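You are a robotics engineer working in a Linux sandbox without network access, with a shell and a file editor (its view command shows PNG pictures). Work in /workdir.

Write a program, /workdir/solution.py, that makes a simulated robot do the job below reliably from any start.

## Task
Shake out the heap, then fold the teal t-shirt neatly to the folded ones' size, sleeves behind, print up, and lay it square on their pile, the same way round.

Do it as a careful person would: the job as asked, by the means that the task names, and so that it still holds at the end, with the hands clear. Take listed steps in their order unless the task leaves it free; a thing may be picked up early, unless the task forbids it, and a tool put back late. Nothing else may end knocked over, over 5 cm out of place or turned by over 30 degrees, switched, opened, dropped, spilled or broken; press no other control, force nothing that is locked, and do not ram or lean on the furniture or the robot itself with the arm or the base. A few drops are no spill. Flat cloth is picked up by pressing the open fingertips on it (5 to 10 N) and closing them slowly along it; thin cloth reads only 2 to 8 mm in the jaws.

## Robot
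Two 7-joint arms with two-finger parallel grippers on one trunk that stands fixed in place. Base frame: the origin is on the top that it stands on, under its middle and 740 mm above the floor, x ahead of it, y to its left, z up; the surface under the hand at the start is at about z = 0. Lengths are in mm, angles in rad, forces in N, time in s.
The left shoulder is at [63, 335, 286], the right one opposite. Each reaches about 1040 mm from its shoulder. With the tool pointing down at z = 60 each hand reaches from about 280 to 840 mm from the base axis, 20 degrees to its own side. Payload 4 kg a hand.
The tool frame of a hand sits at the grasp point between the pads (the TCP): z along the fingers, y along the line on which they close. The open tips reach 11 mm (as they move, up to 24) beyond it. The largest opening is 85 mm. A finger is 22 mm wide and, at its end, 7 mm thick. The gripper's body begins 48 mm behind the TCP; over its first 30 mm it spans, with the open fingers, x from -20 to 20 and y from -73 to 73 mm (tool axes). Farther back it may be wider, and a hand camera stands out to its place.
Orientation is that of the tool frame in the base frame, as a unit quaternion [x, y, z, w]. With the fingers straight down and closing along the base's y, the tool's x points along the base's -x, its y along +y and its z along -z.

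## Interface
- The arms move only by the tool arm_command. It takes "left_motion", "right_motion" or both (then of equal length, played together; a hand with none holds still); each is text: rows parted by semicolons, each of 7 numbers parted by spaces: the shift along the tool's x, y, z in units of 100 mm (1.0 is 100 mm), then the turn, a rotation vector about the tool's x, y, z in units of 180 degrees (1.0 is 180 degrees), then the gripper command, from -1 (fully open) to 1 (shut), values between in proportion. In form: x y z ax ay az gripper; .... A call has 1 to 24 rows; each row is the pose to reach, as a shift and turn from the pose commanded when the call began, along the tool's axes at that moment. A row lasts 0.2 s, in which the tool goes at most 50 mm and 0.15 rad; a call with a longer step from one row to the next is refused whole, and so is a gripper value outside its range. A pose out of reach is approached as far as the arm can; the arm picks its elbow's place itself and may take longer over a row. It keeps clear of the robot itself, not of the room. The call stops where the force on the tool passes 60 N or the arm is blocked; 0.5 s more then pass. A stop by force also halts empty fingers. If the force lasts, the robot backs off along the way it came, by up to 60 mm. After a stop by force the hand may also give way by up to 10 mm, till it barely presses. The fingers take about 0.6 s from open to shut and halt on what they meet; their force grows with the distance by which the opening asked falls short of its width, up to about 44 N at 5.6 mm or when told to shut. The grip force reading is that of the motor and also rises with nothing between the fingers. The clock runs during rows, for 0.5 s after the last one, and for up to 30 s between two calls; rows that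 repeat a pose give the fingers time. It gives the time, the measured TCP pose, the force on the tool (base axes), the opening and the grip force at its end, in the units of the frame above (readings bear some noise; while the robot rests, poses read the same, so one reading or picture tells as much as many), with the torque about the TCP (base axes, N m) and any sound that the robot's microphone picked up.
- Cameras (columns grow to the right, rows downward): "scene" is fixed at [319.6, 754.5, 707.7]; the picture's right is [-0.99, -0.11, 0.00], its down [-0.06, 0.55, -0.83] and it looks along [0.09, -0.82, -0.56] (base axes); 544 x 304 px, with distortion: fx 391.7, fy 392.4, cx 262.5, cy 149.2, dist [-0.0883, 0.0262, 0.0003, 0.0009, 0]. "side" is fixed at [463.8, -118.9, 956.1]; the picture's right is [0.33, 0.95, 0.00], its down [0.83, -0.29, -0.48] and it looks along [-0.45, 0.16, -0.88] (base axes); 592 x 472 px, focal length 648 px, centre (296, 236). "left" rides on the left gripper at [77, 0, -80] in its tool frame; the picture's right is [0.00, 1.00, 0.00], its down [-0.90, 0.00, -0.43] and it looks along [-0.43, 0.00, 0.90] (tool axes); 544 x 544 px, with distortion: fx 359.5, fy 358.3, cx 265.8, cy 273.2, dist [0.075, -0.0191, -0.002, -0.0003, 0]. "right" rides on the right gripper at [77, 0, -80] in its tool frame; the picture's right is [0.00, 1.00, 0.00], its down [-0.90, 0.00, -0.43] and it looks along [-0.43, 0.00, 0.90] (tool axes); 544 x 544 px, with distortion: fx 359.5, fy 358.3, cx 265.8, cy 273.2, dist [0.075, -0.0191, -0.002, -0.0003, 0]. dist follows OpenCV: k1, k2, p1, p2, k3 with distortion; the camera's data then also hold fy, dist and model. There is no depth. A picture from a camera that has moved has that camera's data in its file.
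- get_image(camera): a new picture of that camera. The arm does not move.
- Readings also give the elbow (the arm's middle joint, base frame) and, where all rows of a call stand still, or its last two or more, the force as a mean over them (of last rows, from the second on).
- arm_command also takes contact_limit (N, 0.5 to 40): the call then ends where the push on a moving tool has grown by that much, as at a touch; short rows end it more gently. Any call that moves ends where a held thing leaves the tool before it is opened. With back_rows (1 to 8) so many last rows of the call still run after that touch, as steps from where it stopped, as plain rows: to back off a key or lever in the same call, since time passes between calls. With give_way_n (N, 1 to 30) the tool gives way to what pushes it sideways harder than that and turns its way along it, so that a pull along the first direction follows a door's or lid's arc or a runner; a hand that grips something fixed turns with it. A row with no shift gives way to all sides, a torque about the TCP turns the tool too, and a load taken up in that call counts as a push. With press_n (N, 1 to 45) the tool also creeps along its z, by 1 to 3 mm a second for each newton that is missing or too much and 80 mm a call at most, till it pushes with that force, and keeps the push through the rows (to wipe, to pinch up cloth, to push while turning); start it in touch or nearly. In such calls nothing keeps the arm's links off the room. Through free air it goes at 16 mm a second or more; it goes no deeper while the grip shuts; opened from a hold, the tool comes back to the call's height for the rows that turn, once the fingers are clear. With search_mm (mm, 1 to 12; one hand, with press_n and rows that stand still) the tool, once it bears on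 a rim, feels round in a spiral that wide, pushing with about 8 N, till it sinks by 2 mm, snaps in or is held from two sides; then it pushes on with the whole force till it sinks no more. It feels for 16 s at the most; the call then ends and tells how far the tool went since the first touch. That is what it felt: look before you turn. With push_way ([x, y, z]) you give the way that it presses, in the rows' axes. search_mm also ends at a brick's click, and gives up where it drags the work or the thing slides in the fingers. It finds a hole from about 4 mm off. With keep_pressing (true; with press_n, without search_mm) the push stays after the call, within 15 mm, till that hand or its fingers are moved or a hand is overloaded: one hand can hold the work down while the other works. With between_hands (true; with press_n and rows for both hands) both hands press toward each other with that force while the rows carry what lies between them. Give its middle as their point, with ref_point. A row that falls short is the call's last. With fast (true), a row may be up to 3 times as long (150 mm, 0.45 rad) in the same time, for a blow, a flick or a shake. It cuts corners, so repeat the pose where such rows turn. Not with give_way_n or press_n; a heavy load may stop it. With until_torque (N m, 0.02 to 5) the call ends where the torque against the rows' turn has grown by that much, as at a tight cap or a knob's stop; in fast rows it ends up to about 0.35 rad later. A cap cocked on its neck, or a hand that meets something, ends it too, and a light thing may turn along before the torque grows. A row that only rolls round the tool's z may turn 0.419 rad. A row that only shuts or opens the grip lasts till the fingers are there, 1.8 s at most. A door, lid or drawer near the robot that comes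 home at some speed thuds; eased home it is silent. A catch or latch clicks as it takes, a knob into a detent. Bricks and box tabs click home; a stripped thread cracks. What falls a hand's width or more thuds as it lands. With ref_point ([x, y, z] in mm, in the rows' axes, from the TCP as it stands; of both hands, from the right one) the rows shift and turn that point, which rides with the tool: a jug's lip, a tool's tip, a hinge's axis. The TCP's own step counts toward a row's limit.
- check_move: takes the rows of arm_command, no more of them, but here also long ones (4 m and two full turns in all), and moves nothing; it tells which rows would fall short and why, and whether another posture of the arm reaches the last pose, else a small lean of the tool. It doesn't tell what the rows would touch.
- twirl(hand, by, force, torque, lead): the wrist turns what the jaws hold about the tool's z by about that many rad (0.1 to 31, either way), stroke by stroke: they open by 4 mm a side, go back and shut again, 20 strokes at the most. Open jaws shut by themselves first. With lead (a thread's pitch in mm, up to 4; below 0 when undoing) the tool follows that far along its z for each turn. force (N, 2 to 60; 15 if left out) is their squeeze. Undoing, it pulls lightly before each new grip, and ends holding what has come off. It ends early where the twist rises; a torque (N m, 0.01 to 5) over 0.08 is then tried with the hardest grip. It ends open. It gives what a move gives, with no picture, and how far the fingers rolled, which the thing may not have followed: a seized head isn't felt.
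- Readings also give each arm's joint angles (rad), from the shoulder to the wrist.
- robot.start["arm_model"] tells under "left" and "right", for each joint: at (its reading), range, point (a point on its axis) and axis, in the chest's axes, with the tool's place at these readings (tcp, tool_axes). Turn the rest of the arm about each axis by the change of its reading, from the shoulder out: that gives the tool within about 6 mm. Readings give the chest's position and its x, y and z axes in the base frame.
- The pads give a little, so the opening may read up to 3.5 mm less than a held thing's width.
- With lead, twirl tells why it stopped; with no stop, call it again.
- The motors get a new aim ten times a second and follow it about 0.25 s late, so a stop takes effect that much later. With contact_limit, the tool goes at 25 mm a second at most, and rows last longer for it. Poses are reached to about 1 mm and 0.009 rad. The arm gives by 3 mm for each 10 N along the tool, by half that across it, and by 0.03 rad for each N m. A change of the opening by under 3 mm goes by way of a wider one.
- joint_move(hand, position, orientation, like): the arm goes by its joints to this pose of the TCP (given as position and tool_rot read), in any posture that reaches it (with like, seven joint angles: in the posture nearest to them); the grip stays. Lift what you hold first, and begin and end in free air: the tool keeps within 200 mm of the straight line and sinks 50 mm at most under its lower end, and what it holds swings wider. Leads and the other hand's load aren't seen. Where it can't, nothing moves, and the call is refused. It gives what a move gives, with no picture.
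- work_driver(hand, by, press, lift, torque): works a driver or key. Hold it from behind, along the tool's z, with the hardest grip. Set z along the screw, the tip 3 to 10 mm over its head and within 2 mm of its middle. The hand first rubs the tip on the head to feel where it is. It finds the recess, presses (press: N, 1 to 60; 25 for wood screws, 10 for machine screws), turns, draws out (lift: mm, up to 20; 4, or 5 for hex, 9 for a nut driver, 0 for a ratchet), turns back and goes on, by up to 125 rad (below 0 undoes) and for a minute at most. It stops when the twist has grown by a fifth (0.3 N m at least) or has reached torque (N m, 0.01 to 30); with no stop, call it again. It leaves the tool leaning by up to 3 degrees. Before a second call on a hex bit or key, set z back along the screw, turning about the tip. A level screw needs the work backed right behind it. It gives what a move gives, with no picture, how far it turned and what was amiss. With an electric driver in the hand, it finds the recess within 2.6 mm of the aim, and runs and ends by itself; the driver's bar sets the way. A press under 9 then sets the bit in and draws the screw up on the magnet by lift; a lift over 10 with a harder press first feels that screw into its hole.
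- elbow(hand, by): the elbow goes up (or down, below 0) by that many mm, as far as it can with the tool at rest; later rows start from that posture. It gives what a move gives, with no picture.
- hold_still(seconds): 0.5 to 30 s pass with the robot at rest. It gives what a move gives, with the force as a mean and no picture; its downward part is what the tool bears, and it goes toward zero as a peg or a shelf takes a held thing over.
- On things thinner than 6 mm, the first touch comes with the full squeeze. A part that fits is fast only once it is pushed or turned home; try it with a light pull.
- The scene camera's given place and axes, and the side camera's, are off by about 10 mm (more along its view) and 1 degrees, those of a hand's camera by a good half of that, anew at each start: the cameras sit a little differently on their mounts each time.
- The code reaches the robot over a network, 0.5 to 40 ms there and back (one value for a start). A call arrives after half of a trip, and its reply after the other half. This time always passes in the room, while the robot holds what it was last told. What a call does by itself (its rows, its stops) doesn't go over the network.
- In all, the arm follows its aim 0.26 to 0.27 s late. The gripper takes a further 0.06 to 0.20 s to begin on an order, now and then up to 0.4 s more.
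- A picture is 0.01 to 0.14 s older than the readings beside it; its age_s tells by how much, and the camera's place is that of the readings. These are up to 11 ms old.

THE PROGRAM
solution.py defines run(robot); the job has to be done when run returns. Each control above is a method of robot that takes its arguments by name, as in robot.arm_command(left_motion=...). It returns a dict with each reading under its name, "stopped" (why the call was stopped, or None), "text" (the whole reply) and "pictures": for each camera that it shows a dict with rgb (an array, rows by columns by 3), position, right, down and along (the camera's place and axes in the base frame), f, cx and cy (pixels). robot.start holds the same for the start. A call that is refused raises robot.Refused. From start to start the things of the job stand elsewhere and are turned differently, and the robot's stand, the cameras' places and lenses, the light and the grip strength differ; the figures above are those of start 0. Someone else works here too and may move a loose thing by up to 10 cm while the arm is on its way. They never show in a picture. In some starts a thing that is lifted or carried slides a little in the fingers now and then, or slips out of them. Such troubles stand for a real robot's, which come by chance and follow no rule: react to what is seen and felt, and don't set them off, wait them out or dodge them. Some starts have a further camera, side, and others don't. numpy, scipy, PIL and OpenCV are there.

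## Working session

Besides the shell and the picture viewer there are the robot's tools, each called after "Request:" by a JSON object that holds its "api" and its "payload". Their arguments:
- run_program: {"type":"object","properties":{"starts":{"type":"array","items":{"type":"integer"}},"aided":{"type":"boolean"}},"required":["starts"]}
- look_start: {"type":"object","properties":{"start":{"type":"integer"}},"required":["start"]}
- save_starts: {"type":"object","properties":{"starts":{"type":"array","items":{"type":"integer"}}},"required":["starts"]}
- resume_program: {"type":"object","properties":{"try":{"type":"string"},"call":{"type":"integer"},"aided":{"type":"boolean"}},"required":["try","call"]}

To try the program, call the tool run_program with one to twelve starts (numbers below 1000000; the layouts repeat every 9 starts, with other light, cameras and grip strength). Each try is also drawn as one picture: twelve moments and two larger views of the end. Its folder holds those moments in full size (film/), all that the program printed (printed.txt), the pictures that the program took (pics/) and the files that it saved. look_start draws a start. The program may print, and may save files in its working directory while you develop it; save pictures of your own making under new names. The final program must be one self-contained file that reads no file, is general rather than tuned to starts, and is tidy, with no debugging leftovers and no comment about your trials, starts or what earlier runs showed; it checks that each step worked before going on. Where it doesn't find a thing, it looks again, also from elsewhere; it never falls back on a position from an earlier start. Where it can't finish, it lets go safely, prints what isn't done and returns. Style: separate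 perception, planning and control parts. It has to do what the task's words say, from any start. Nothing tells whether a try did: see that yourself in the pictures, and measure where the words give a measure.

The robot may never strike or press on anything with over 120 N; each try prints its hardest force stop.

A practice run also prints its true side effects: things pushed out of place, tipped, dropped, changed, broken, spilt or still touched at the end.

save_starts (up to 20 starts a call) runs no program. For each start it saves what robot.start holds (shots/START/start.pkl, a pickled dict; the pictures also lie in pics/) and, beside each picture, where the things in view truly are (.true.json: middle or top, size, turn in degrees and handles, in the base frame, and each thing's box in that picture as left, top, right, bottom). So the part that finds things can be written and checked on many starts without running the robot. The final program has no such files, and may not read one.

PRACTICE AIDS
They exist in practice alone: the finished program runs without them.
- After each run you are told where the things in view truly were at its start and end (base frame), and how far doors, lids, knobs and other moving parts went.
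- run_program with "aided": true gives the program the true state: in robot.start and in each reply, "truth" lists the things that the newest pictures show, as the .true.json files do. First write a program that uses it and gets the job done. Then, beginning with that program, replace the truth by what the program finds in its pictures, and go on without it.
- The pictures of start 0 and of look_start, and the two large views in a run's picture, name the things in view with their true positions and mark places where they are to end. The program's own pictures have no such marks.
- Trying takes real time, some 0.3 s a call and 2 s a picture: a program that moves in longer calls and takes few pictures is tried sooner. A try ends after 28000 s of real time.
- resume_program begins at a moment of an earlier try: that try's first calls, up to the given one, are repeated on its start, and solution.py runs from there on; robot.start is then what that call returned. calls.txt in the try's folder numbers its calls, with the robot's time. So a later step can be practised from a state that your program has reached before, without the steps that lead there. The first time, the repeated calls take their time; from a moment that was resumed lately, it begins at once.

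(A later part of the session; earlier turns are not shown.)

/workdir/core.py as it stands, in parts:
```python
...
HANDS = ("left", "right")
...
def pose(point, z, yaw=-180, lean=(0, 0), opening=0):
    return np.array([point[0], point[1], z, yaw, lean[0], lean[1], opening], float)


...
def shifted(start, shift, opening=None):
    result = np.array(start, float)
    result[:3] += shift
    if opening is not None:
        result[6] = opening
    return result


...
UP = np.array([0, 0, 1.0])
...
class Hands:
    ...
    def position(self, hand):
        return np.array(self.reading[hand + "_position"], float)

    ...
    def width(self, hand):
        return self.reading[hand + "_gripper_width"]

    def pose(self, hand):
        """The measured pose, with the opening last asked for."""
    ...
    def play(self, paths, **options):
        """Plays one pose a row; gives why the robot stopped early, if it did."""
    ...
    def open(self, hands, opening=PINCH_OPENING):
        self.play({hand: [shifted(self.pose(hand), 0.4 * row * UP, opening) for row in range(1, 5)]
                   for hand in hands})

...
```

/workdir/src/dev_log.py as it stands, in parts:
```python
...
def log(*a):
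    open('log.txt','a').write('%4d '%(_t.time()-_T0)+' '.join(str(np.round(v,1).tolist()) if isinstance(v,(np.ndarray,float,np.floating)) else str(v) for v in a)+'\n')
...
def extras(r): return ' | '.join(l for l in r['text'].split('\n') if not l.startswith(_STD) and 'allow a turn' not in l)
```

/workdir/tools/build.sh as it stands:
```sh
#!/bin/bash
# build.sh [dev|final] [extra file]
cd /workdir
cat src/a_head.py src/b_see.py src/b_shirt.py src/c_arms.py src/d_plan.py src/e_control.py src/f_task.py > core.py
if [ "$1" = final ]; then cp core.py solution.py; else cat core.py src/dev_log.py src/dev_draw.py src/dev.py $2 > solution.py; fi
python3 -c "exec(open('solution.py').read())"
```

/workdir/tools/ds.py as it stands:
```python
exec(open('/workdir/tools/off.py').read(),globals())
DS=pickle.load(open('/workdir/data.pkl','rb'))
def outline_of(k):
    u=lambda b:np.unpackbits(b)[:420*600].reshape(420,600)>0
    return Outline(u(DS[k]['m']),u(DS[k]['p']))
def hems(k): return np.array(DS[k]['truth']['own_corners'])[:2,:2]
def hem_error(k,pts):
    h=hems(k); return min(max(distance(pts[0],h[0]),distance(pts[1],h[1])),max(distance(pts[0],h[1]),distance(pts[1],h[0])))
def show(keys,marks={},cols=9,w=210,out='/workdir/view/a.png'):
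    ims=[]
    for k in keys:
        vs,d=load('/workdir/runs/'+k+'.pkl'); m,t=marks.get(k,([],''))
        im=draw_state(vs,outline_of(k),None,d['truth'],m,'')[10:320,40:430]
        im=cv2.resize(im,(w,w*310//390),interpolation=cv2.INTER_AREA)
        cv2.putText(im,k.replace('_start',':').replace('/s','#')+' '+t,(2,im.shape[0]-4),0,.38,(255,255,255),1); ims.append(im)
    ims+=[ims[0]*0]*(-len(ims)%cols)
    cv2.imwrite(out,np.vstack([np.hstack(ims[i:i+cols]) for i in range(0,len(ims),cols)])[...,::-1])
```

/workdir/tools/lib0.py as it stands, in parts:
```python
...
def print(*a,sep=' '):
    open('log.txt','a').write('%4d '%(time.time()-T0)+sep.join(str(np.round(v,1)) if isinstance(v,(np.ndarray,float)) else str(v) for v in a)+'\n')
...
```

```bash
cd /workdir; ls exp tools
```

```text
exp:
cal.py
fold1.py
fold2.py
fold3.py
fold4.py
fold5.py
half1.py
lay1.py
lay2.py
look1.py
rel1.py
rel2.py
smooth1.py
tow1.py
tow2.py

tools:
build.sh
cam.py
data.py
ds.py
ends.py
fake.py
kin.py
lib0.py
mont.py
off.py
piles.py
res.py
res.sh
sheet.py
z.py
zoom.py
```

```bash
cd /workdir; cat > /tmp/g1.py <<'E'
import glob,re
rows=[]
for f in sorted(glob.glob('runs/029_*/log.txt')+glob.glob('runs/034_*/log.txt')):
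    L=open(f).read().split('\n')
    for i,l in enumerate(L):
        if ' hang ' in l:
            j=max(k for k in range(i) if ' pinch ' in L[k] and 'TROUBLE' not in L[k])
            p=[tuple(map(float,x)) for x in re.findall(r'\], ([\d.]+), ([\d.]+)\)',L[j])]
            h=eval(l[l.index('['):])
            slip=any('slipped' in x or 'left the tool' in x for x in L[i:i+4])
            dur=re.search(r'pinch (\d+)s',L[j]).group(1)
            for a,b in zip(p,h): rows.append((a,b,slip,f[5:-8],dur))
rows.sort(key=lambda r:-r[0][0])
for r in rows[:110]: print(r)
print(len(rows))
E
python3 /tmp/g1.py
```

```text
((7.9, 3.3), (3.8, 23.3), False, '029_start30', '13')
((7.9, 3.1), (3.7, 22.1), False, '034_start51', '8')
((7.8, 4.5), (4.0, 23.7), False, '029_start30', '9')
((7.8, 4.1), (3.5, 24.8), False, '034_start51', '9')
((7.8, 4.7), (4.3, 31.9), False, '034_start53', '8')
((7.7, 6.2), (6.8, 4.6), False, '029_start30', '8')
((7.7, 5.6), (5.8, 2.9), True, '029_start30', '9')
((7.7, 4.1), (4.2, 28.2), False, '034_start52', '9')
((7.7, 8.6), (6.5, 4.6), False, '034_start52', '8')
((7.6, 3.1), (2.8, 22.6), False, '034_start51', '8')
((7.5, 6.4), (6.7, 4.1), False, '029_start31', '9')
((7.5, 7.6), (6.6, 6.2), False, '034_start50', '9')
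((7.5, 3.8), (3.9, 26.7), False, '034_start52', '8')
((7.4, 4.1), (3.1, 23.5), False, '029_start30', '8')
((7.3, 3.1), (2.1, 22.1), False, '029_start36', '9')
((7.3, 3.2), (3.0, 23.0), False, '034_start51', '9')
((7.2, 4.9), (4.0, 24.1), False, '029_start30', '9')
((7.2, 3.4), (3.1, 21.6), False, '029_start30', '9')
((7.2, 4.7), (3.6, 29.6), False, '029_start31', '8')
((7.2, 6.5), (6.3, 6.1), False, '029_start33', '9')
((7.2, 4.7), (6.9, 4.0), False, '029_start36', '9')
((7.2, 7.7), (6.3, 5.2), False, '034_start52', '8')
((7.2, 3.2), (3.5, 27.8), False, '034_start52', '8')
((7.2, 4.5), (3.7, 31.6), False, '034_start53', '8')
((7.1, 5.0), (2.4, 34.7), False, '029_start32', '8')
((7.1, 2.7), (3.4, 24.7), False, '034_start51', '9')
((7.0, 5.5), (3.7, 39.0), False, '034_start42', '9')
((7.0, 4.5), (3.2, 25.9), False, '034_start51', '9')
((6.9, 7.0), (5.7, 3.0), False, '029_start31', '9')
((6.9, 5.1), (4.4, 37.3), False, '034_start49', '8')
((6.9, 5.3), (3.6, 25.8), False, '034_start51', '8')
((6.8, 7.1), (6.0, 3.6), True, '029_start31', '9')
((6.8, 6.8), (3.9, 37.0), False, '029_start32', '9')
((6.8, 7.7), (6.5, 4.7), False, '034_start47', '9')
((6.8, 4.3), (3.7, 27.7), False, '034_start52', '8')
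((6.8, 3.4), (3.6, 32.6), False, '034_start53', '8')
((6.7, 3.4), (3.5, 36.9), False, '029_start32', '8')
((6.7, 4.2), (2.7, 25.7), False, '034_start51', '9')
((6.6, 4.7), (3.2, 29.4), False, '029_start31', '14')
((6.6, 3.4), (4.2, 37.3), False, '029_start40', '8')
((6.6, 5.9), (3.7, 41.8), False, '034_start47', '8')
((6.6, 5.1), (3.6, 41.6), False, '034_start47', '13')
((6.6, 4.1), (3.9, 26.4), False, '034_start51', '9')
((6.6, 3.4), (2.3, 27.8), False, '034_start52', '9')
((6.5, 2.0), (3.6, 23.9), True, '029_start30', '9')
((6.5, 11.0), (6.1, 9.6), False, '029_start38', '9')
((6.5, 5.4), (3.7, 24.8), False, '034_start46', '9')
((6.5, 3.4), (3.7, 24.7), False, '034_start46', '8')
((6.5, 4.4), (3.1, 25.2), False, '034_start46', '9')
((6.5, 3.8), (3.9, 26.4), False, '034_start51', '9')
((6.5, 3.2), (2.3, 25.4), False, '034_start51', '9')
((6.5, 3.7), (3.6, 25.5), False, '034_start51', '9')
((6.5, 3.6), (3.1, 27.7), False, '034_start52', '9')
((6.4, 3.0), (4.0, 23.7), False, '029_start30', '8')
((6.4, 19.3), (6.1, 17.9), False, '029_start34', '8')
((6.4, 5.8), (3.6, 44.8), False, '034_start43', '9')
((6.4, 7.4), (5.3, 4.6), False, '034_start45', '9')
((6.4, 6.6), (5.8, 5.1), False, '034_start46', '9')
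((6.4, 5.9), (3.3, 42.1), False, '034_start47', '9')
((6.4, 4.4), (6.0, 3.6), False, '034_start48', '9')
((6.4, 2.3), (3.1, 25.0), False, '034_start51', '8')
((6.3, 7.3), (6.2, 5.7), False, '029_start35', '9')
((6.3, 2.9), (3.7, 24.9), False, '029_start36', '8')
((6.3, 5.2), (4.7, 2.9), False, '034_start45', '8')
((6.3, 6.1), (5.0, 24.7), False, '034_start46', '13')
((6.2, 5.2), (3.9, 36.9), False, '029_start32', '13')
((6.2, 6.3), (3.2, 37.7), False, '029_start33', '8')
((6.2, 4.0), (3.0, 26.4), False, '029_start35', '8')
((6.2, 5.4), (3.4, 43.4), False, '029_start39', '9')
((6.2, 7.8), (4.4, 21.9), True, '034_start44', '8')
((6.2, 7.7), (5.6, 5.7), False, '034_start49', '8')
((6.2, 4.3), (5.5, 3.7), False, '034_start50', '9')
((6.2, 5.1), (4.7, 3.1), False, '034_start52', '8')
((6.2, 5.1), (5.9, 3.2), False, '034_start52', '9')
((6.2, 3.8), (2.4, 27.6), False, '034_start52', '8')
((6.1, 6.0), (3.7, 36.4), False, '034_start49', '8')
((6.0, 4.9), (3.4, 29.6), False, '029_start31', '9')
((5.9, 3.0), (5.9, 2.6), False, '034_start45', '8')
((5.9, 2.6), (2.6, 24.7), False, '034_start46', '9')
((5.9, 9.2), (5.9, 8.4), False, '034_start48', '9')
((5.8, 3.6), (3.3, 30.2), True, '029_start31', '9')
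((5.8, 3.5), (5.2, 3.4), False, '034_start45', '8')
((5.8, 4.7), (3.0, 24.7), False, '034_start46', '13')
((5.8, 7.4), (5.1, 5.4), False, '034_start47', '8')
((5.8, 4.9), (2.5, 24.8), False, '034_start50', '8')
((5.8, 2.9), (1.8, 27.5), False, '034_start52', '9')
((5.7, 4.4), (3.8, 30.1), False, '029_start31', '9')
((5.7, 4.1), (2.8, 38.7), False, '034_start42', '9')
((5.7, 6.6), (3.6, 44.5), False, '034_start43', '13')
((5.7, 4.3), (5.2, 2.4), True, '034_start44', '8')
((5.7, 5.8), (3.7, 31.7), False, '034_start53', '8')
((5.6, 3.7), (2.9, 36.7), False, '029_start32', '8')
((5.6, 3.4), (3.7, 24.3), False, '029_start36', '9')
((5.6, 6.4), (3.0, 41.4), False, '029_start37', '8')
((5.6, 24.5), (5.4, 23.7), False, '029_start38', '9')
((5.6, 6.8), (3.6, 44.8), False, '034_start43', '13')
((5.6, 3.9), (3.2, 20.8), False, '034_start45', '9')
((5.6, 4.1), (2.9, 25.0), False, '034_start50', '9')
((5.6, 3.0), (3.2, 27.7), False, '034_start52', '8')
((5.5, 6.5), (3.3, 41.8), False, '029_start37', '9')
((5.5, 6.8), (2.8, 41.2), False, '029_start37', '9')
((5.5, 6.1), (2.6, 37.8), False, '029_start40', '9')
((5.5, 3.1), (3.3, 24.4), True, '034_start46', '9')
((5.5, 3.3), (2.9, 27.7), False, '034_start52', '8')
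((5.5, 2.9), (3.2, 27.6), False, '034_start52', '8')
((5.4, 4.5), (3.1, 40.0), False, '029_start34', '13')
((5.4, 3.4), (2.6, 26.8), False, '029_start35', '9')
((5.4, 3.6), (3.1, 25.1), False, '029_start36', '8')
((5.4, 8.7), (4.7, 7.8), False, '029_start38', '9')
((5.4, 8.2), (4.7, 5.6), False, '034_start43', '14')
272
```

```bash
cd /workdir; cat > /tmp/g2.py <<'E'
import glob,re
for f in sorted(glob.glob('runs/029_*/log.txt')+glob.glob('runs/034_*/log.txt')):
    L=open(f).read().split('\n')
    for i,l in enumerate(L):
        if ' hang ' in l:
            j=max(k for k in range(i) if ' pinch ' in L[k] and 'TROUBLE' not in L[k])
            k=max(k for k in range(i) if ' LOOK ' in L[k])
            p=[tuple(map(float,x)) for x in re.findall(r'\], ([\d.]+), ([\d.]+)\)',L[j])]
            h=eval(l[l.index('['):])
            if min(x[1] for x in h)<12: print(f[5:-8],re.search(r' t(\d+)',L[k]).group(1),p,h,L[i+1][5:80])
E
python3 /tmp/g2.py; head -40 runs/034_start52/calls.txt | cut -c1-150
```

```text
029_start30 83 [(2.5, 21.2), (7.7, 6.2)] [(2.5, 20.7), (6.8, 4.6)]   stretch 354 -> 415 [2.5, 6.8]
029_start30 124 [(2.5, 9.9), (3.1, 9.8)] [(2.5, 9.4), (3.1, 9.6)]   stretch 255 -> 302 [2.5, 2.4]
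029_start30 410 [(6.5, 2.0), (7.7, 5.6)] [(3.6, 23.9), (5.8, 2.9)]   play ['contact_limit'] stopped in row 10 (right hand): the held thing lef
029_start31 58 [(6.9, 7.0), (3.3, 29.3)] [(5.7, 3.0), (3.3, 29.9)]   stretch 348 -> 401 [3.8, 3.3]
029_start31 99 [(6.8, 7.1), (5.8, 3.6)] [(6.0, 3.6), (3.3, 30.2)]   play ['contact_limit'] stopped in row 8 (left hand): the held thing left 
029_start31 162 [(7.5, 6.4), (3.5, 29.8)] [(6.7, 4.1), (3.5, 30.3)]   stretch 335 -> 464 [4.0, 3.5]
029_start33 62 [(7.2, 6.5), (3.8, 38.2)] [(6.3, 6.1), (3.8, 37.6)]   stretch 376 -> 435 [6.3, 3.8]
029_start34 66 [(5.4, 4.5), (4.7, 6.2)] [(3.1, 40.0), (4.7, 5.1)]   stretch 356 -> 444 [3.1, 4.7]
029_start34 113 [(3.1, 11.1), (5.2, 7.3)] [(3.1, 10.7), (4.3, 3.7)]   stretch 306 -> 351 [3.1, 3.3]
029_start34 157 [(4.5, 7.6), (3.5, 11.5)] [(4.0, 3.6), (3.0, 9.2)]   stretch 267 -> 294 [4.0, 3.0]
029_start34 199 [(4.4, 5.5), (3.5, 7.2)] [(3.0, 41.1), (3.5, 6.0)]   stretch 263 -> 293 [3.0, 3.4]
029_start34 392 [(6.4, 19.3), (4.2, 5.5)] [(6.1, 17.9), (4.2, 3.8)]   stretch 364 -> 432 [6.1, 3.1]
029_start35 67 [(2.7, 26.2), (6.3, 7.3)] [(2.7, 27.2), (6.2, 5.7)]   stretch 373 -> 440 [2.7, 6.2]
029_start36 56 [(7.2, 4.7), (5.6, 3.4)] [(6.9, 4.0), (3.7, 24.3)]   stretch 392 -> 445 [6.9, 3.7]
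029_start37 104 [(4.6, 5.3), (5.1, 5.8)] [(3.3, 41.9), (4.8, 4.3)]   stretch 311 -> 358 [3.3, 4.8]
029_start37 195 [(4.6, 6.6), (4.9, 4.4)] [(4.6, 5.7), (3.3, 41.3)]   stretch 275 -> 303 [4.6, 3.3]
029_start38 64 [(5.6, 24.5), (6.5, 11.0)] [(5.4, 23.7), (6.1, 9.6)]   stretch 376 -> 429 [5.4, 6.1]
029_start38 106 [(5.4, 8.7), (2.3, 38.6)] [(4.7, 7.8), (2.3, 38.6)]   stretch 278 -> 311 [4.7, 2.3]
034_start43 104 [(2.8, 44.5), (5.4, 8.2)] [(2.8, 45.1), (4.7, 5.6)]   stretch 271 -> 295 [2.8, 4.7]
034_start43 245 [(6.4, 5.8), (4.9, 5.7)] [(3.6, 44.8), (4.9, 4.8)]   stretch 285 -> 298 [3.6, 4.9]
034_start44 65 [(6.2, 7.8), (5.7, 4.3)] [(4.4, 21.9), (5.2, 2.4)] TROUBLE the cloth slipped out of the jaws
034_start44 134 [(2.1, 22.2), (5.2, 3.1)] [(2.1, 21.8), (4.8, 2.4)]   stretch 233 -> 259 [2.1, 4.8]
034_start44 223 [(4.8, 4.1), (4.5, 3.5)] [(4.0, 2.7), (2.1, 21.6)]   stretch 266 -> 296 [4.0, 2.1]
034_start45 64 [(4.5, 5.8), (5.9, 3.0)] [(4.5, 5.5), (5.9, 2.6)]   stretch 399 -> 506 [4.5, 5.1]
034_start45 184 [(6.3, 5.2), (5.8, 3.5)] [(4.7, 2.9), (5.2, 3.4)]   stretch 272 -> 299 [4.7, 5.2]
034_start45 221 [(5.0, 4.0), (4.6, 3.7)] [(2.8, 21.2), (3.7, 2.9)] TROUBLE the cloth slipped out of the jaws
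034_start45 249 [(4.4, 21.1), (6.4, 7.4)] [(4.0, 21.0), (5.3, 4.6)]   stretch 278 -> 372 [4.0, 5.3]
034_start45 363 [(5.6, 3.9), (4.7, 4.6)] [(3.2, 20.8), (4.3, 3.3)]   stretch 378 -> 441 [3.2, 4.3]
034_start45 403 [(3.9, 20.8), (3.9, 6.1)] [(3.9, 21.1), (3.1, 5.1)]   stretch 263 -> 286 [3.9, 3.1]
034_start46 65 [(5.2, 6.0), (5.5, 3.1)] [(4.3, 4.0), (3.3, 24.4)]   play ['contact_limit'] stopped in row 15 (left hand): the held thing left
034_start46 140 [(3.0, 24.4), (6.4, 6.6)] [(3.0, 24.6), (5.8, 5.1)]   stretch 164 -> 202 [3.0, 5.4]
034_start47 100 [(4.8, 8.1), (6.8, 7.7)] [(3.9, 5.7), (6.5, 4.7)]   stretch 291 -> 341 [3.9, 6.5]
034_start47 143 [(3.8, 7.5), (4.8, 6.5)] [(3.8, 6.0), (4.8, 4.9)]   stretch 399 -> 456 [3.8, 4.0]
034_start47 330 [(4.9, 5.0), (4.8, 7.4)] [(3.4, 42.0), (4.2, 4.4)]   stretch 275 -> 290 [3.4, 4.2]
034_start47 404 [(5.8, 7.4), (2.8, 42.2)] [(5.1, 5.4), (2.8, 41.5)]   stretch 335 -> 382 [5.1, 2.8]
034_start47 446 [(5.2, 10.1), (3.8, 5.1)] [(4.7, 8.9), (2.4, 42.0)]   stretch 306 -> 346 [4.7, 2.4]
034_start48 56 [(5.9, 9.2), (6.4, 4.4)] [(5.9, 8.4), (6.0, 3.6)]   stretch 371 -> 452 [5.9, 3.9]
034_start48 146 [(5.3, 6.3), (5.1, 4.9)] [(4.5, 3.9), (3.2, 35.8)]   stretch 269 -> 296 [4.5, 3.2]
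034_start49 59 [(6.2, 7.7), (6.9, 5.1)] [(5.6, 5.7), (4.4, 37.3)]   stretch 357 -> 403 [5.6, 4.4]
034_start50 70 [(6.2, 4.3), (7.5, 7.6)] [(5.5, 3.7), (6.6, 6.2)]   stretch 388 -> 456 [5.5, 6.6]
034_start50 110 [(5.3, 3.0), (5.8, 4.9)] [(4.6, 2.5), (2.5, 24.8)]   stretch 307 -> 362 [3.2, 2.5]
034_start51 487 [(3.2, 26.3), (2.3, 10.8)] [(3.2, 25.3), (2.0, 11.0)]   stretch 261 -> 289 [3.2, 2.1]
034_start52 56 [(6.2, 5.1), (7.2, 7.7)] [(4.7, 3.1), (6.3, 5.2)]   stretch 346 -> 455 [3.3, 5.9]
034_start52 95 [(6.2, 5.1), (5.8, 2.9)] [(5.9, 3.2), (1.8, 27.5)]   stretch 269 -> 316 [5.9, 1.8]
034_start52 371 [(7.7, 8.6), (5.5, 3.3)] [(6.5, 4.6), (2.9, 27.7)]   stretch 388 -> 403 [6.5, 2.9]
1 7.7 s joint_move
2 16.6 s joint_move
3 16.6 s check_move
4 17.8 s arm_command
5 17.8 s get_image
6 17.9 s check_move
7 19.9 s arm_command
8 19.9 s get_image
9 20.0 s check_move
10 23.2 s arm_command
11 23.2 s get_image
12 23.3 s check_move
13 25.3 s arm_command
14 25.3 s get_image
15 25.5 s check_move
16 26.6 s arm_command
17 26.6 s get_image
18 26.8 s check_move
19 29.0 s arm_command
20 29.1 s get_image
21 29.4 s check_move
22 32.1 s arm_command
23 34.5 s arm_command
24 38.3 s arm_command
25 43.0 s arm_command
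26 46.9 s arm_command
27 47.0 s check_move
28 51.3 s arm_command
29 52.8 s arm_command
30 53.8 s arm_command
31 53.8 s check_move
32 55.7 s arm_command
33 55.7 s get_image
34 56.4 s check_move
35 58.5 s arm_command
36 61.0 s arm_command
37 69.1 s arm_command
38 71.8 s arm_command
39 75.7 s arm_command
40 76.4 s arm_command
```

```bash
cd /workdir; cat > exp/grip1.py <<'E'
def exp(job,robot,var):
    h=job.hands
    def st(t): r=h.reading; log(t,r['clock'],[(h.width(k),r[k+'_grip_force'],round(h.position(k)[2],1),r[k+'_wrist_force']) for k in HANDS],extras(r))
    st('start')
    h.play({k:[h.pose(k)] for k in HANDS}); st('1 still row')
    h.play({k:[h.pose(k)]*3 for k in HANDS}); st('3 still rows')
    h.play({k:[shifted(h.pose(k),z*UP) for z in (2,4,6,8)] for k in HANDS}); st('lift 8')
    h.play({k:[h.pose(k)]*3 for k in HANDS}); st('3 still rows')
    h.reading=robot.hold_still(seconds=2); st('hold 2')
    h.play({k:[shifted(h.pose(k),0*UP,o) for o in (3,0,0)] for k in HANDS}); st('3,0,0')
    h.play({k:[h.pose(k)]*3 for k in HANDS}); st('3 still rows')
E
python3 tools/res.py exp/grip1.py 034_start52:37
```

```text
[(69.1, '0')]
```

Request:
{"api": "resume_program", "payload": {"try": "034_start52", "call": 37}}

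```text
start 52: the program ran to its end; ended at 79 s after 7 calls; force stops 0; side effects: shirt is still touched; picture: runs/035_start52/film.png
truly, at the start (base frame, mm): teal t-shirt middle [186.0, 28.0, 32.0], its own corners (two of the hem, then the upper outer ends) [[190.0, -51.0, 1.0], [181.0, 21.0, 1.0], [284.0, 78.0, 1.0], [109.0, -27.0, 1.0]], the middle of its top edge [208.0, 112.0, 5.0], 20% lying open; shirt basket middle [374.0, -313.0, 25.0], turned -177.0 degrees
truly, at the end (base frame, mm): teal t-shirt middle [461.0, 180.0, 15.0], its own corners (two of the hem, then the upper outer ends) [[395.0, 37.0, 2.0], [471.0, 111.0, 29.0], [430.0, 386.0, 16.0], [518.0, 71.0, 1.0]], the middle of its top edge [401.0, 180.0, 7.0], 32% lying open; folded yellow t-shirt middle [159.0, 522.0, 31.0], turned -83.0 degrees; folded pink t-shirt middle [159.0, 530.0, 10.0], turned -86.0 degrees; shirt basket middle [374.0, -313.0, 25.0], turned -177.0 degrees
```

```bash
cd /workdir; cat runs/$(ls runs | tail -1)/log.txt
```

```text
 207 RESUME 69.1 0
 207 start 69.1 [(6.0, 4.8, np.float64(27.9), [1.5, -0.3, 6.4]), (7.1, 7.9, np.float64(30.7), [0.8, 0.6, 6.4])] 
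 214 1 still row 69.9 [(6.0, 4.5, np.float64(27.9), [1.9, 0.3, 6.9]), (7.1, 7.0, np.float64(30.7), [1.6, 0.8, 6.2])] 
 224 3 still rows 71.0 [(6.0, 4.5, np.float64(27.9), [1.3, -0.7, 6.2]), (7.1, 8.0, np.float64(30.7), [0.9, 0.1, 6.7])] 
 238 lift 8 72.3 [(5.0, 3.8, np.float64(32.4), [0.5, -0.7, -0.6]), (6.4, 5.1, np.float64(34.7), [0.3, 0.0, 0.0])] 
 248 3 still rows 73.5 [(5.0, 3.5, np.float64(32.2), [-0.2, -1.2, 1.2]), (6.4, 5.8, np.float64(35.1), [-0.2, -0.2, 1.4])] 
 268 hold 2 76.0 [(5.0, 3.1, np.float64(32.3), [0.1, 0.4, -1.0]), (6.4, 5.4, np.float64(35.1), [0.6, -0.9, 0.9])] 
 281 3,0,0 77.6 [(4.4, 27.8, np.float64(32.3), [-0.4, 0.3, 1.0]), (4.8, 22.8, np.float64(34.7), [0.7, 0.7, 1.0])] 
 290 3 still rows 78.7 [(4.4, 27.7, np.float64(32.3), [0.6, -1.2, 0.0]), (4.8, 22.8, np.float64(34.6), [0.0, 1.0, 0.3])] 
 290 END 78.7 None
```

```bash
cd /workdir; cat > exp/grip1.py <<'E'
def exp(job,robot,var):
    h=job.hands
    def st(t): r=h.reading; log(t,r['clock'],[(h.width(k),r[k+'_grip_force'],float(round(h.position(k)[2],1)),r[k+'_wrist_force']) for k in HANDS],extras(r))
    st('start')
    h.play({k:[shifted(h.pose(k),0*UP,o) for o in (3,0,0)] for k in HANDS}); st('3,0,0')
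    h.play({k:[shifted(h.pose(k),z*UP) for z in (2,4,6,8)] for k in HANDS}); st('lift 8')
    h.play({k:[shifted(h.pose(k),z*UP) for z in (20,40,60,80)] for k in HANDS}); st('lift 80')
E
python3 tools/res.py exp/grip1.py 034_start52:37
```

```text
[(69.1, '0')]
```

Request:
{"api": "resume_program", "payload": {"try": "034_start52", "call": 37}}

```text
start 52: the program ran to its end; ended at 74 s after 3 calls; force stops 0; side effects: shirt is still touched; picture: runs/036_start52/film.png
truly, at the start (base frame, mm): teal t-shirt middle [186.0, 28.0, 32.0], its own corners (two of the hem, then the upper outer ends) [[190.0, -51.0, 1.0], [181.0, 21.0, 1.0], [284.0, 78.0, 1.0], [109.0, -27.0, 1.0]], the middle of its top edge [208.0, 112.0, 5.0], 20% lying open; shirt basket middle [374.0, -313.0, 25.0], turned -177.0 degrees
truly, at the end (base frame, mm): teal t-shirt middle [448.0, 182.0, 41.0], its own corners (two of the hem, then the upper outer ends) [[382.0, 27.0, 77.0], [461.0, 113.0, 44.0], [427.0, 387.0, 96.0], [518.0, 74.0, 1.0]], the middle of its top edge [389.0, 182.0, 46.0], 29% lying open; folded yellow t-shirt middle [159.0, 522.0, 31.0], turned -83.0 degrees; folded pink t-shirt middle [159.0, 530.0, 10.0], turned -86.0 degrees; shirt basket middle [374.0, -313.0, 25.0], turned -177.0 degrees
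```

```bash
cd /workdir; cat runs/$(ls runs | tail -1)/log.txt
```

```text
  72 RESUME 69.1 0
  72 start 69.1 [(6.0, 4.8, 27.9, [1.5, -0.3, 6.4]), (7.1, 7.9, 30.7, [0.8, 0.6, 6.4])] 
  94 3,0,0 71.6 [(3.9, 27.5, 29.1, [-0.2, 0.4, 2.7]), (4.7, 21.7, 31.9, [-0.6, 0.1, 2.3])] 
 107 lift 8 73.0 [(3.9, 27.6, 32.5, [0.3, 0.4, 0.6]), (4.7, 22.0, 34.3, [0.5, 0.2, 0.5])] 
 116 lift 80 74.3 [(3.9, 27.6, 112.2, [0.1, 0.1, -0.2]), (4.7, 21.4, 113.9, [0.5, 0.7, -1.0])] 
 116 END 74.3 None
```

```bash
cd /workdir; cat tools/sheet.py; cat src/dev_draw.py; ls runs/034_start47/*.jpg | wc -l; ls runs/034_start51/*.jpg | wc -l; cat tools/mont.py; grep -E "LOOK|SPREAD|TROUBLE|stretch" runs/034_start51/log.txt | cut -c1-120
```

```text
"""sheet.py RUN [width] [first] [count]: one row of state pictures per start"""
import sys,glob
from PIL import Image, ImageDraw
pat=sys.argv[1]; w=int(sys.argv[2]) if len(sys.argv)>2 else 220; a=int(sys.argv[3]) if len(sys.argv)>3 else 0; n=int(sys.argv[4]) if len(sys.argv)>4 else 9
dirs=[d for p in pat.split(',') for d in sorted(glob.glob(f'/workdir/runs/{p}*'))]
rows=[(d,sorted(glob.glob(d+'/s*.jpg'))[a:][:n]) for d in dirs]; h=w*370//470
M=Image.new('RGB',(w*max(len(r) for _,r in rows),h*len(rows)))
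for i,(d,r) in enumerate(rows):
    for k,f in enumerate(r): M.paste(Image.open(f).resize((w,h),Image.LANCZOS),(k*w,i*h))
    ImageDraw.Draw(M).text((2,i*h),d.split('/')[-1],fill=(255,255,0))
M.save('/workdir/view/a.png')
def draw_state(views,outline,layout=None,truth=None,marks=(),text='',z=3):
    img=np.zeros(MAP_POINTS.shape[:2]+(3,),np.uint8); seen=np.zeros(img.shape[:2],bool)
    for v in views:
        c,s=v.top_view(z); img[s&~seen]=c[s&~seen]; seen|=s
    px=lambda p: tuple(int(round(t)) for t in ((np.array(p[:2])-MAP_ORIGIN)/CELL)[::-1])
    if layout is not None:
        cv2.line(img,px(layout.point(0,layout.width/2)),px(layout.point(0,-layout.width/2)),(255,255,255),1)
    if outline is not None:
        for c in outline.corners:
            if c.angle<125: cv2.circle(img,px(c.point),2,(0,255,0),-1)
    if truth:
        for p,col in zip(truth['own_corners']+[truth['neck']],[(255,0,0)]*2+[(0,0,255)]*2+[(255,255,0)]): cv2.drawMarker(img,px(p),col,cv2.MARKER_TILTED_CROSS,8,2)
    for p,col in marks: cv2.circle(img,px(p),9,col,2)
    img=np.ascontiguousarray(img[50:420,110:580][::-1,::-1])
    for i,t in enumerate(text.split('\n')):
        cv2.putText(img,t,(3,355-16*i),0,.5,(0,0,0),3); cv2.putText(img,t,(3,355-16*i),0,.5,(255,255,255),1)
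    return img
14
14
import sys
from PIL import Image, ImageDraw
def mont(files,out,cols,w=None,labels=None):
    ims=[Image.open(f).convert('RGB') if isinstance(f,str) else Image.fromarray(f) for f in files]
    if w: ims=[i.resize((w,int(i.height*w/i.width)),Image.LANCZOS) for i in ims]
    W=max(i.width for i in ims);H=max(i.height for i in ims)
    rows=(len(ims)+cols-1)//cols
    M=Image.new('RGB',(W*cols,H*rows))
    for k,i in enumerate(ims):
        d=ImageDraw.Draw(i)
        lab=labels[k] if labels else (files[k][-28:] if isinstance(files[k],str) else str(k))
        d.rectangle((0,0,6*len(lab)+4,11),fill=(0,0,0)); d.text((2,0),lab,fill=(255,255,0))
        M.paste(i,((k%cols)*W,(k//cols)*H))
    M.save(out)
if __name__=='__main__':
    mont(sys.argv[4:],sys.argv[1],int(sys.argv[2]),int(sys.argv[3]) or None)
  43 LOOK 1 t31 cov 0.20  fl 0 v 2 top 111.0
 306 LOOK 2 t63 cov 0.37  fl 0 v 1 top 40.0
 308  SPREAD 
 445   stretch 382 -> 438 [3.1, 3.2]
 554 LOOK 3 t102 cov 0.65  fl 0 v 1 top 35.0
 555  SPREAD 
 656   stretch 287 -> 339 [3.4, 3.6]
 761 LOOK 4 t144 cov 0.75  fl 3052 v 1 top 36.0
 762  SPREAD 
 905   stretch 404 -> 460 [3.9, 3.9]
1013 LOOK 5 t194 cov 0.64  fl 0 v 1 top 28.0
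1015  SPREAD 
1130   stretch 269 -> 331 [3.7, 2.8]
1243 LOOK 6 t236 cov 0.76 hem -165 fl 3728 v 1 top 34.0
1244  SPREAD hem
1396   stretch 279 -> 311 [2.7, 3.4]
1498 LOOK 7 t284 cov 0.72 hem -264 fl 0 v 1 top 33.0
1499  SPREAD 
1624   stretch 283 -> 334 [3.5, 3.4]
1724 LOOK 8 t326 cov 0.79 hem -296 fl 0 v 1 top 31.0
1725  SPREAD hem
1862   stretch 279 -> 303 [3.9, 2.5]
1993 LOOK 9 t374 cov 0.84 hem -304 fl 0 v 1 top 25.0
2190 LOOK 10 t405 cov 0.28  fl 40 v 1 top 53.0
2191  SPREAD 
2349   stretch 374 -> 473 [2.3, 3.0]
2442 LOOK 11 t445 cov 0.57 hem -185 fl 52 v 1 top 26.0
2445  SPREAD 
2547   stretch 281 -> 336 [3.2, 3.6]
2653 LOOK 12 t487 cov 0.89 hem -354 fl 2696 v 1 top 34.0
2653  SPREAD hem
2766   stretch 261 -> 289 [3.2, 2.1]
2839 LOOK 13 t525 cov 0.80 hem -306 fl 0 v 1 top 35.0
2840  SPREAD hem
2900   stretch 266 -> 293 [2.4, 3.2]
2983 LOOK 14 t558 cov 0.80 hem -308 fl 0 v 1 top 40.0
2984  SPREAD 
3113   stretch 320 -> 357 [2.9, 3.2]
```

```bash
cd /workdir; python3 tools/mont.py view/a.png 4 400 runs/034_start51/s0[3-9].jpg runs/034_start51/s1*.jpg; python3 tools/mont.py view/b.png 4 400 runs/034_start47/s0[3-9].jpg runs/034_start47/s1*.jpg
```

```text
(no output)
```

View /workdir/view/a.png

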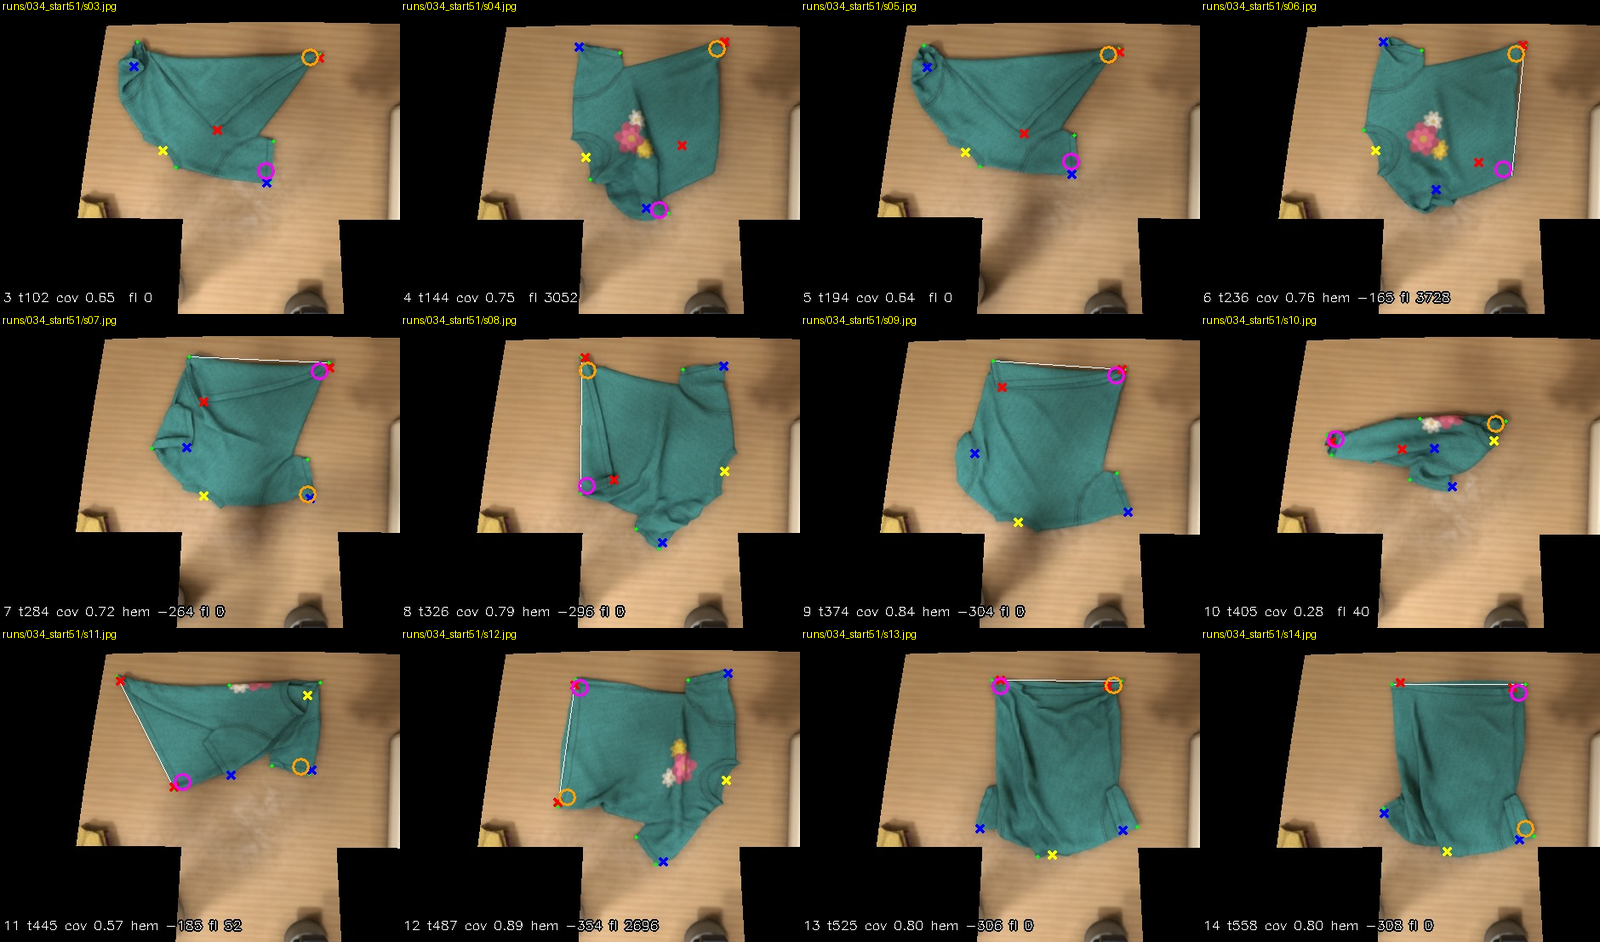

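View /workdir/view/b.png

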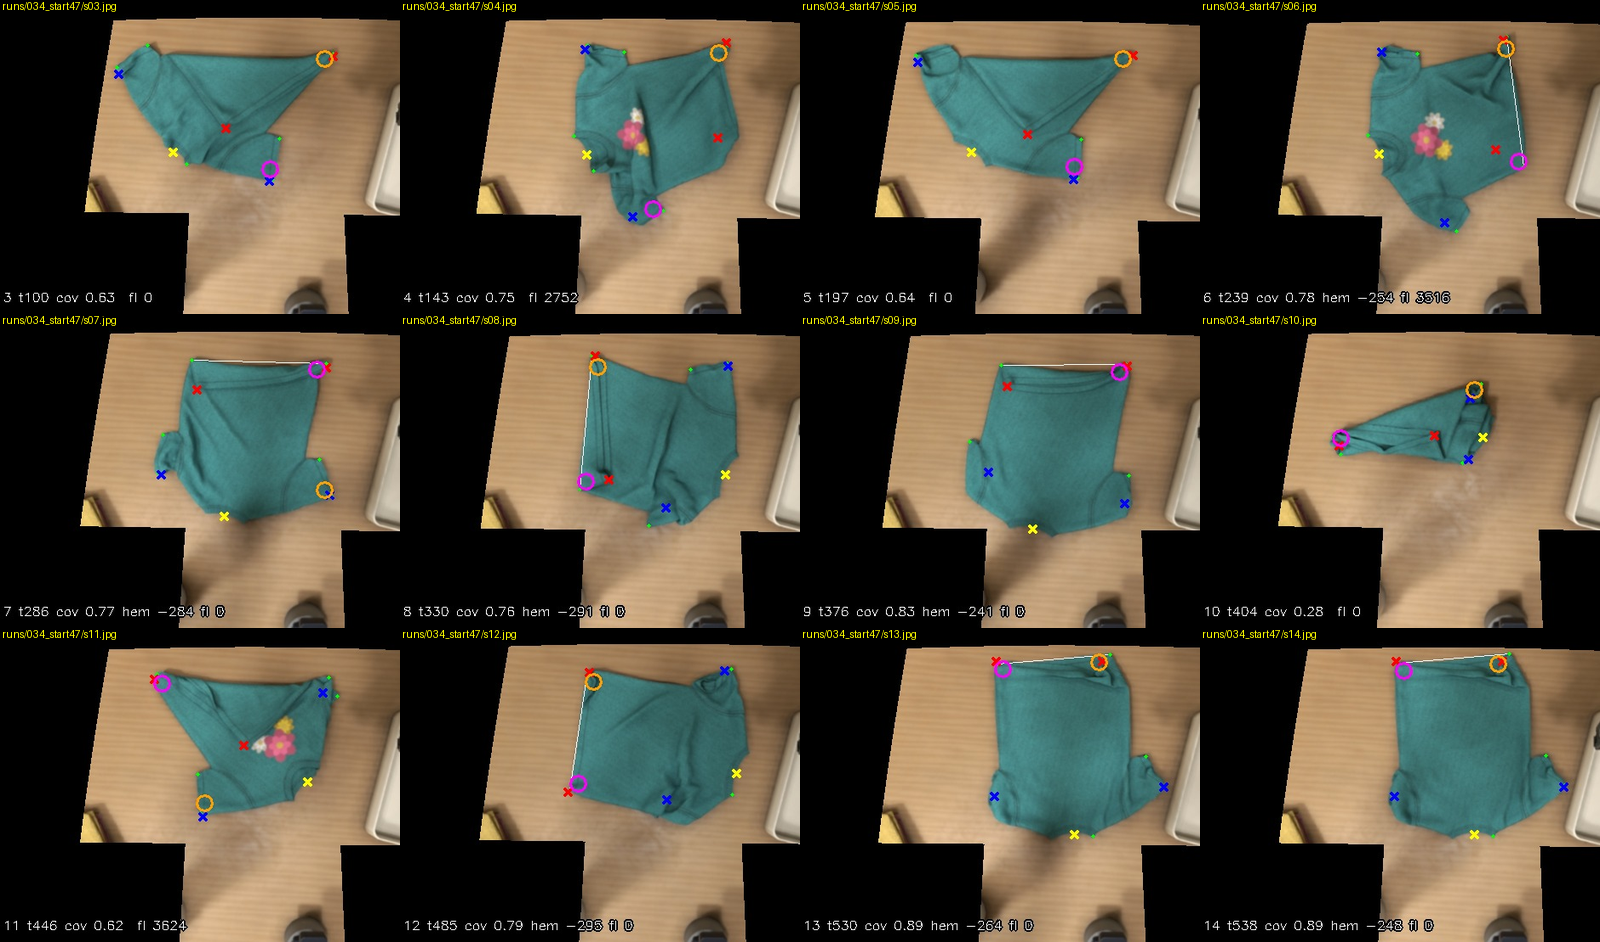

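```bash
cd /workdir; sed -n 50,75p runs/034_start51/calls.txt; grep -A9 "LOOK 3 " runs/034_start51/log.txt | cut -c1-200; cat /tmp/s1.py | head -50
```

```text
50 96.3 s arm_command
51 97.3 s arm_command
52 97.4 s check_move
53 100.0 s arm_command
54 102.5 s joint_move
55 102.5 s get_image
56 102.9 s check_move
57 103.1 s check_move
58 105.4 s arm_command
59 107.8 s arm_command
60 115.7 s arm_command
61 118.9 s arm_command
62 121.4 s arm_command
63 122.1 s arm_command
64 125.4 s arm_command
65 125.5 s check_move
66 127.2 s arm_command
67 131.6 s arm_command
68 133.3 s arm_command
69 135.5 s arm_command
70 137.2 s arm_command
71 137.3 s check_move
72 140.9 s arm_command
73 144.5 s joint_move
74 144.6 s get_image
75 144.9 s check_move
 554 LOOK 3 t102 cov 0.65  fl 0 v 1 top 35.0
 555  SPREAD 
 617  pinch 8s ('l', [336, 92, 26, -201, 0, 0], 3.4, 24.6) ('r', [604, -9, 28, -201, 0, 0], 6.9, 5.3)
 639   hang [(3.4, 25.2), (3.6, 25.8)]
 656   stretch 287 -> 339 [3.4, 3.6]
 721   open ('l', [588, 295, 33, -270, 0, 0], 3.4) ('r', [589, -45, 35, -270, 0, 0], 3.6)
 759   posture right [237.9, -330.1, 666.4] [166.6, -227.7, 681.8]  
 761 LOOK 4 t144 cov 0.75  fl 3052 v 1 top 36.0
 762  SPREAD 
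 846  pinch 9s ('l', [245, 110, 29, -199, 0, 0], 6.5, 3.8) ('r', [627, -26, 27, -198, -10, 3], 3.9, 26.1)
exec(open('/workdir/tools/ds.py').read())
keys=[];marks={}
for k in DS:
    h=hems(k); d=h[1]-h[0]
    o=outline_of(k)
    if o.cover>0.68 and abs(d[0])>2*abs(d[1]) and h[:,0].max()>540:
        near=h[h[:,0].argmin()]; hem=find_hem(o)
        dep=o.depth(near)[0]; dc=min(distance(c.point,near) for c in o.corners)
        ang=[hem_corner(o,hem,s).angle for s in (1,-1)] if hem else None
        print(k,'cov %.2f'%o.cover,'near x %.0f far x %.0f'%(near[0],h[:,0].max()),'corner err %.0f'%dc,'true w %.0f'%distance(*h),hem and 'w %.0f'%hem.width,ang and np.round(ang))
        keys.append(k); marks[k]=([],'e%.0f'%dc)
show([k for k in keys if k[:3]=='029'],marks,cols=7,w=260)
```

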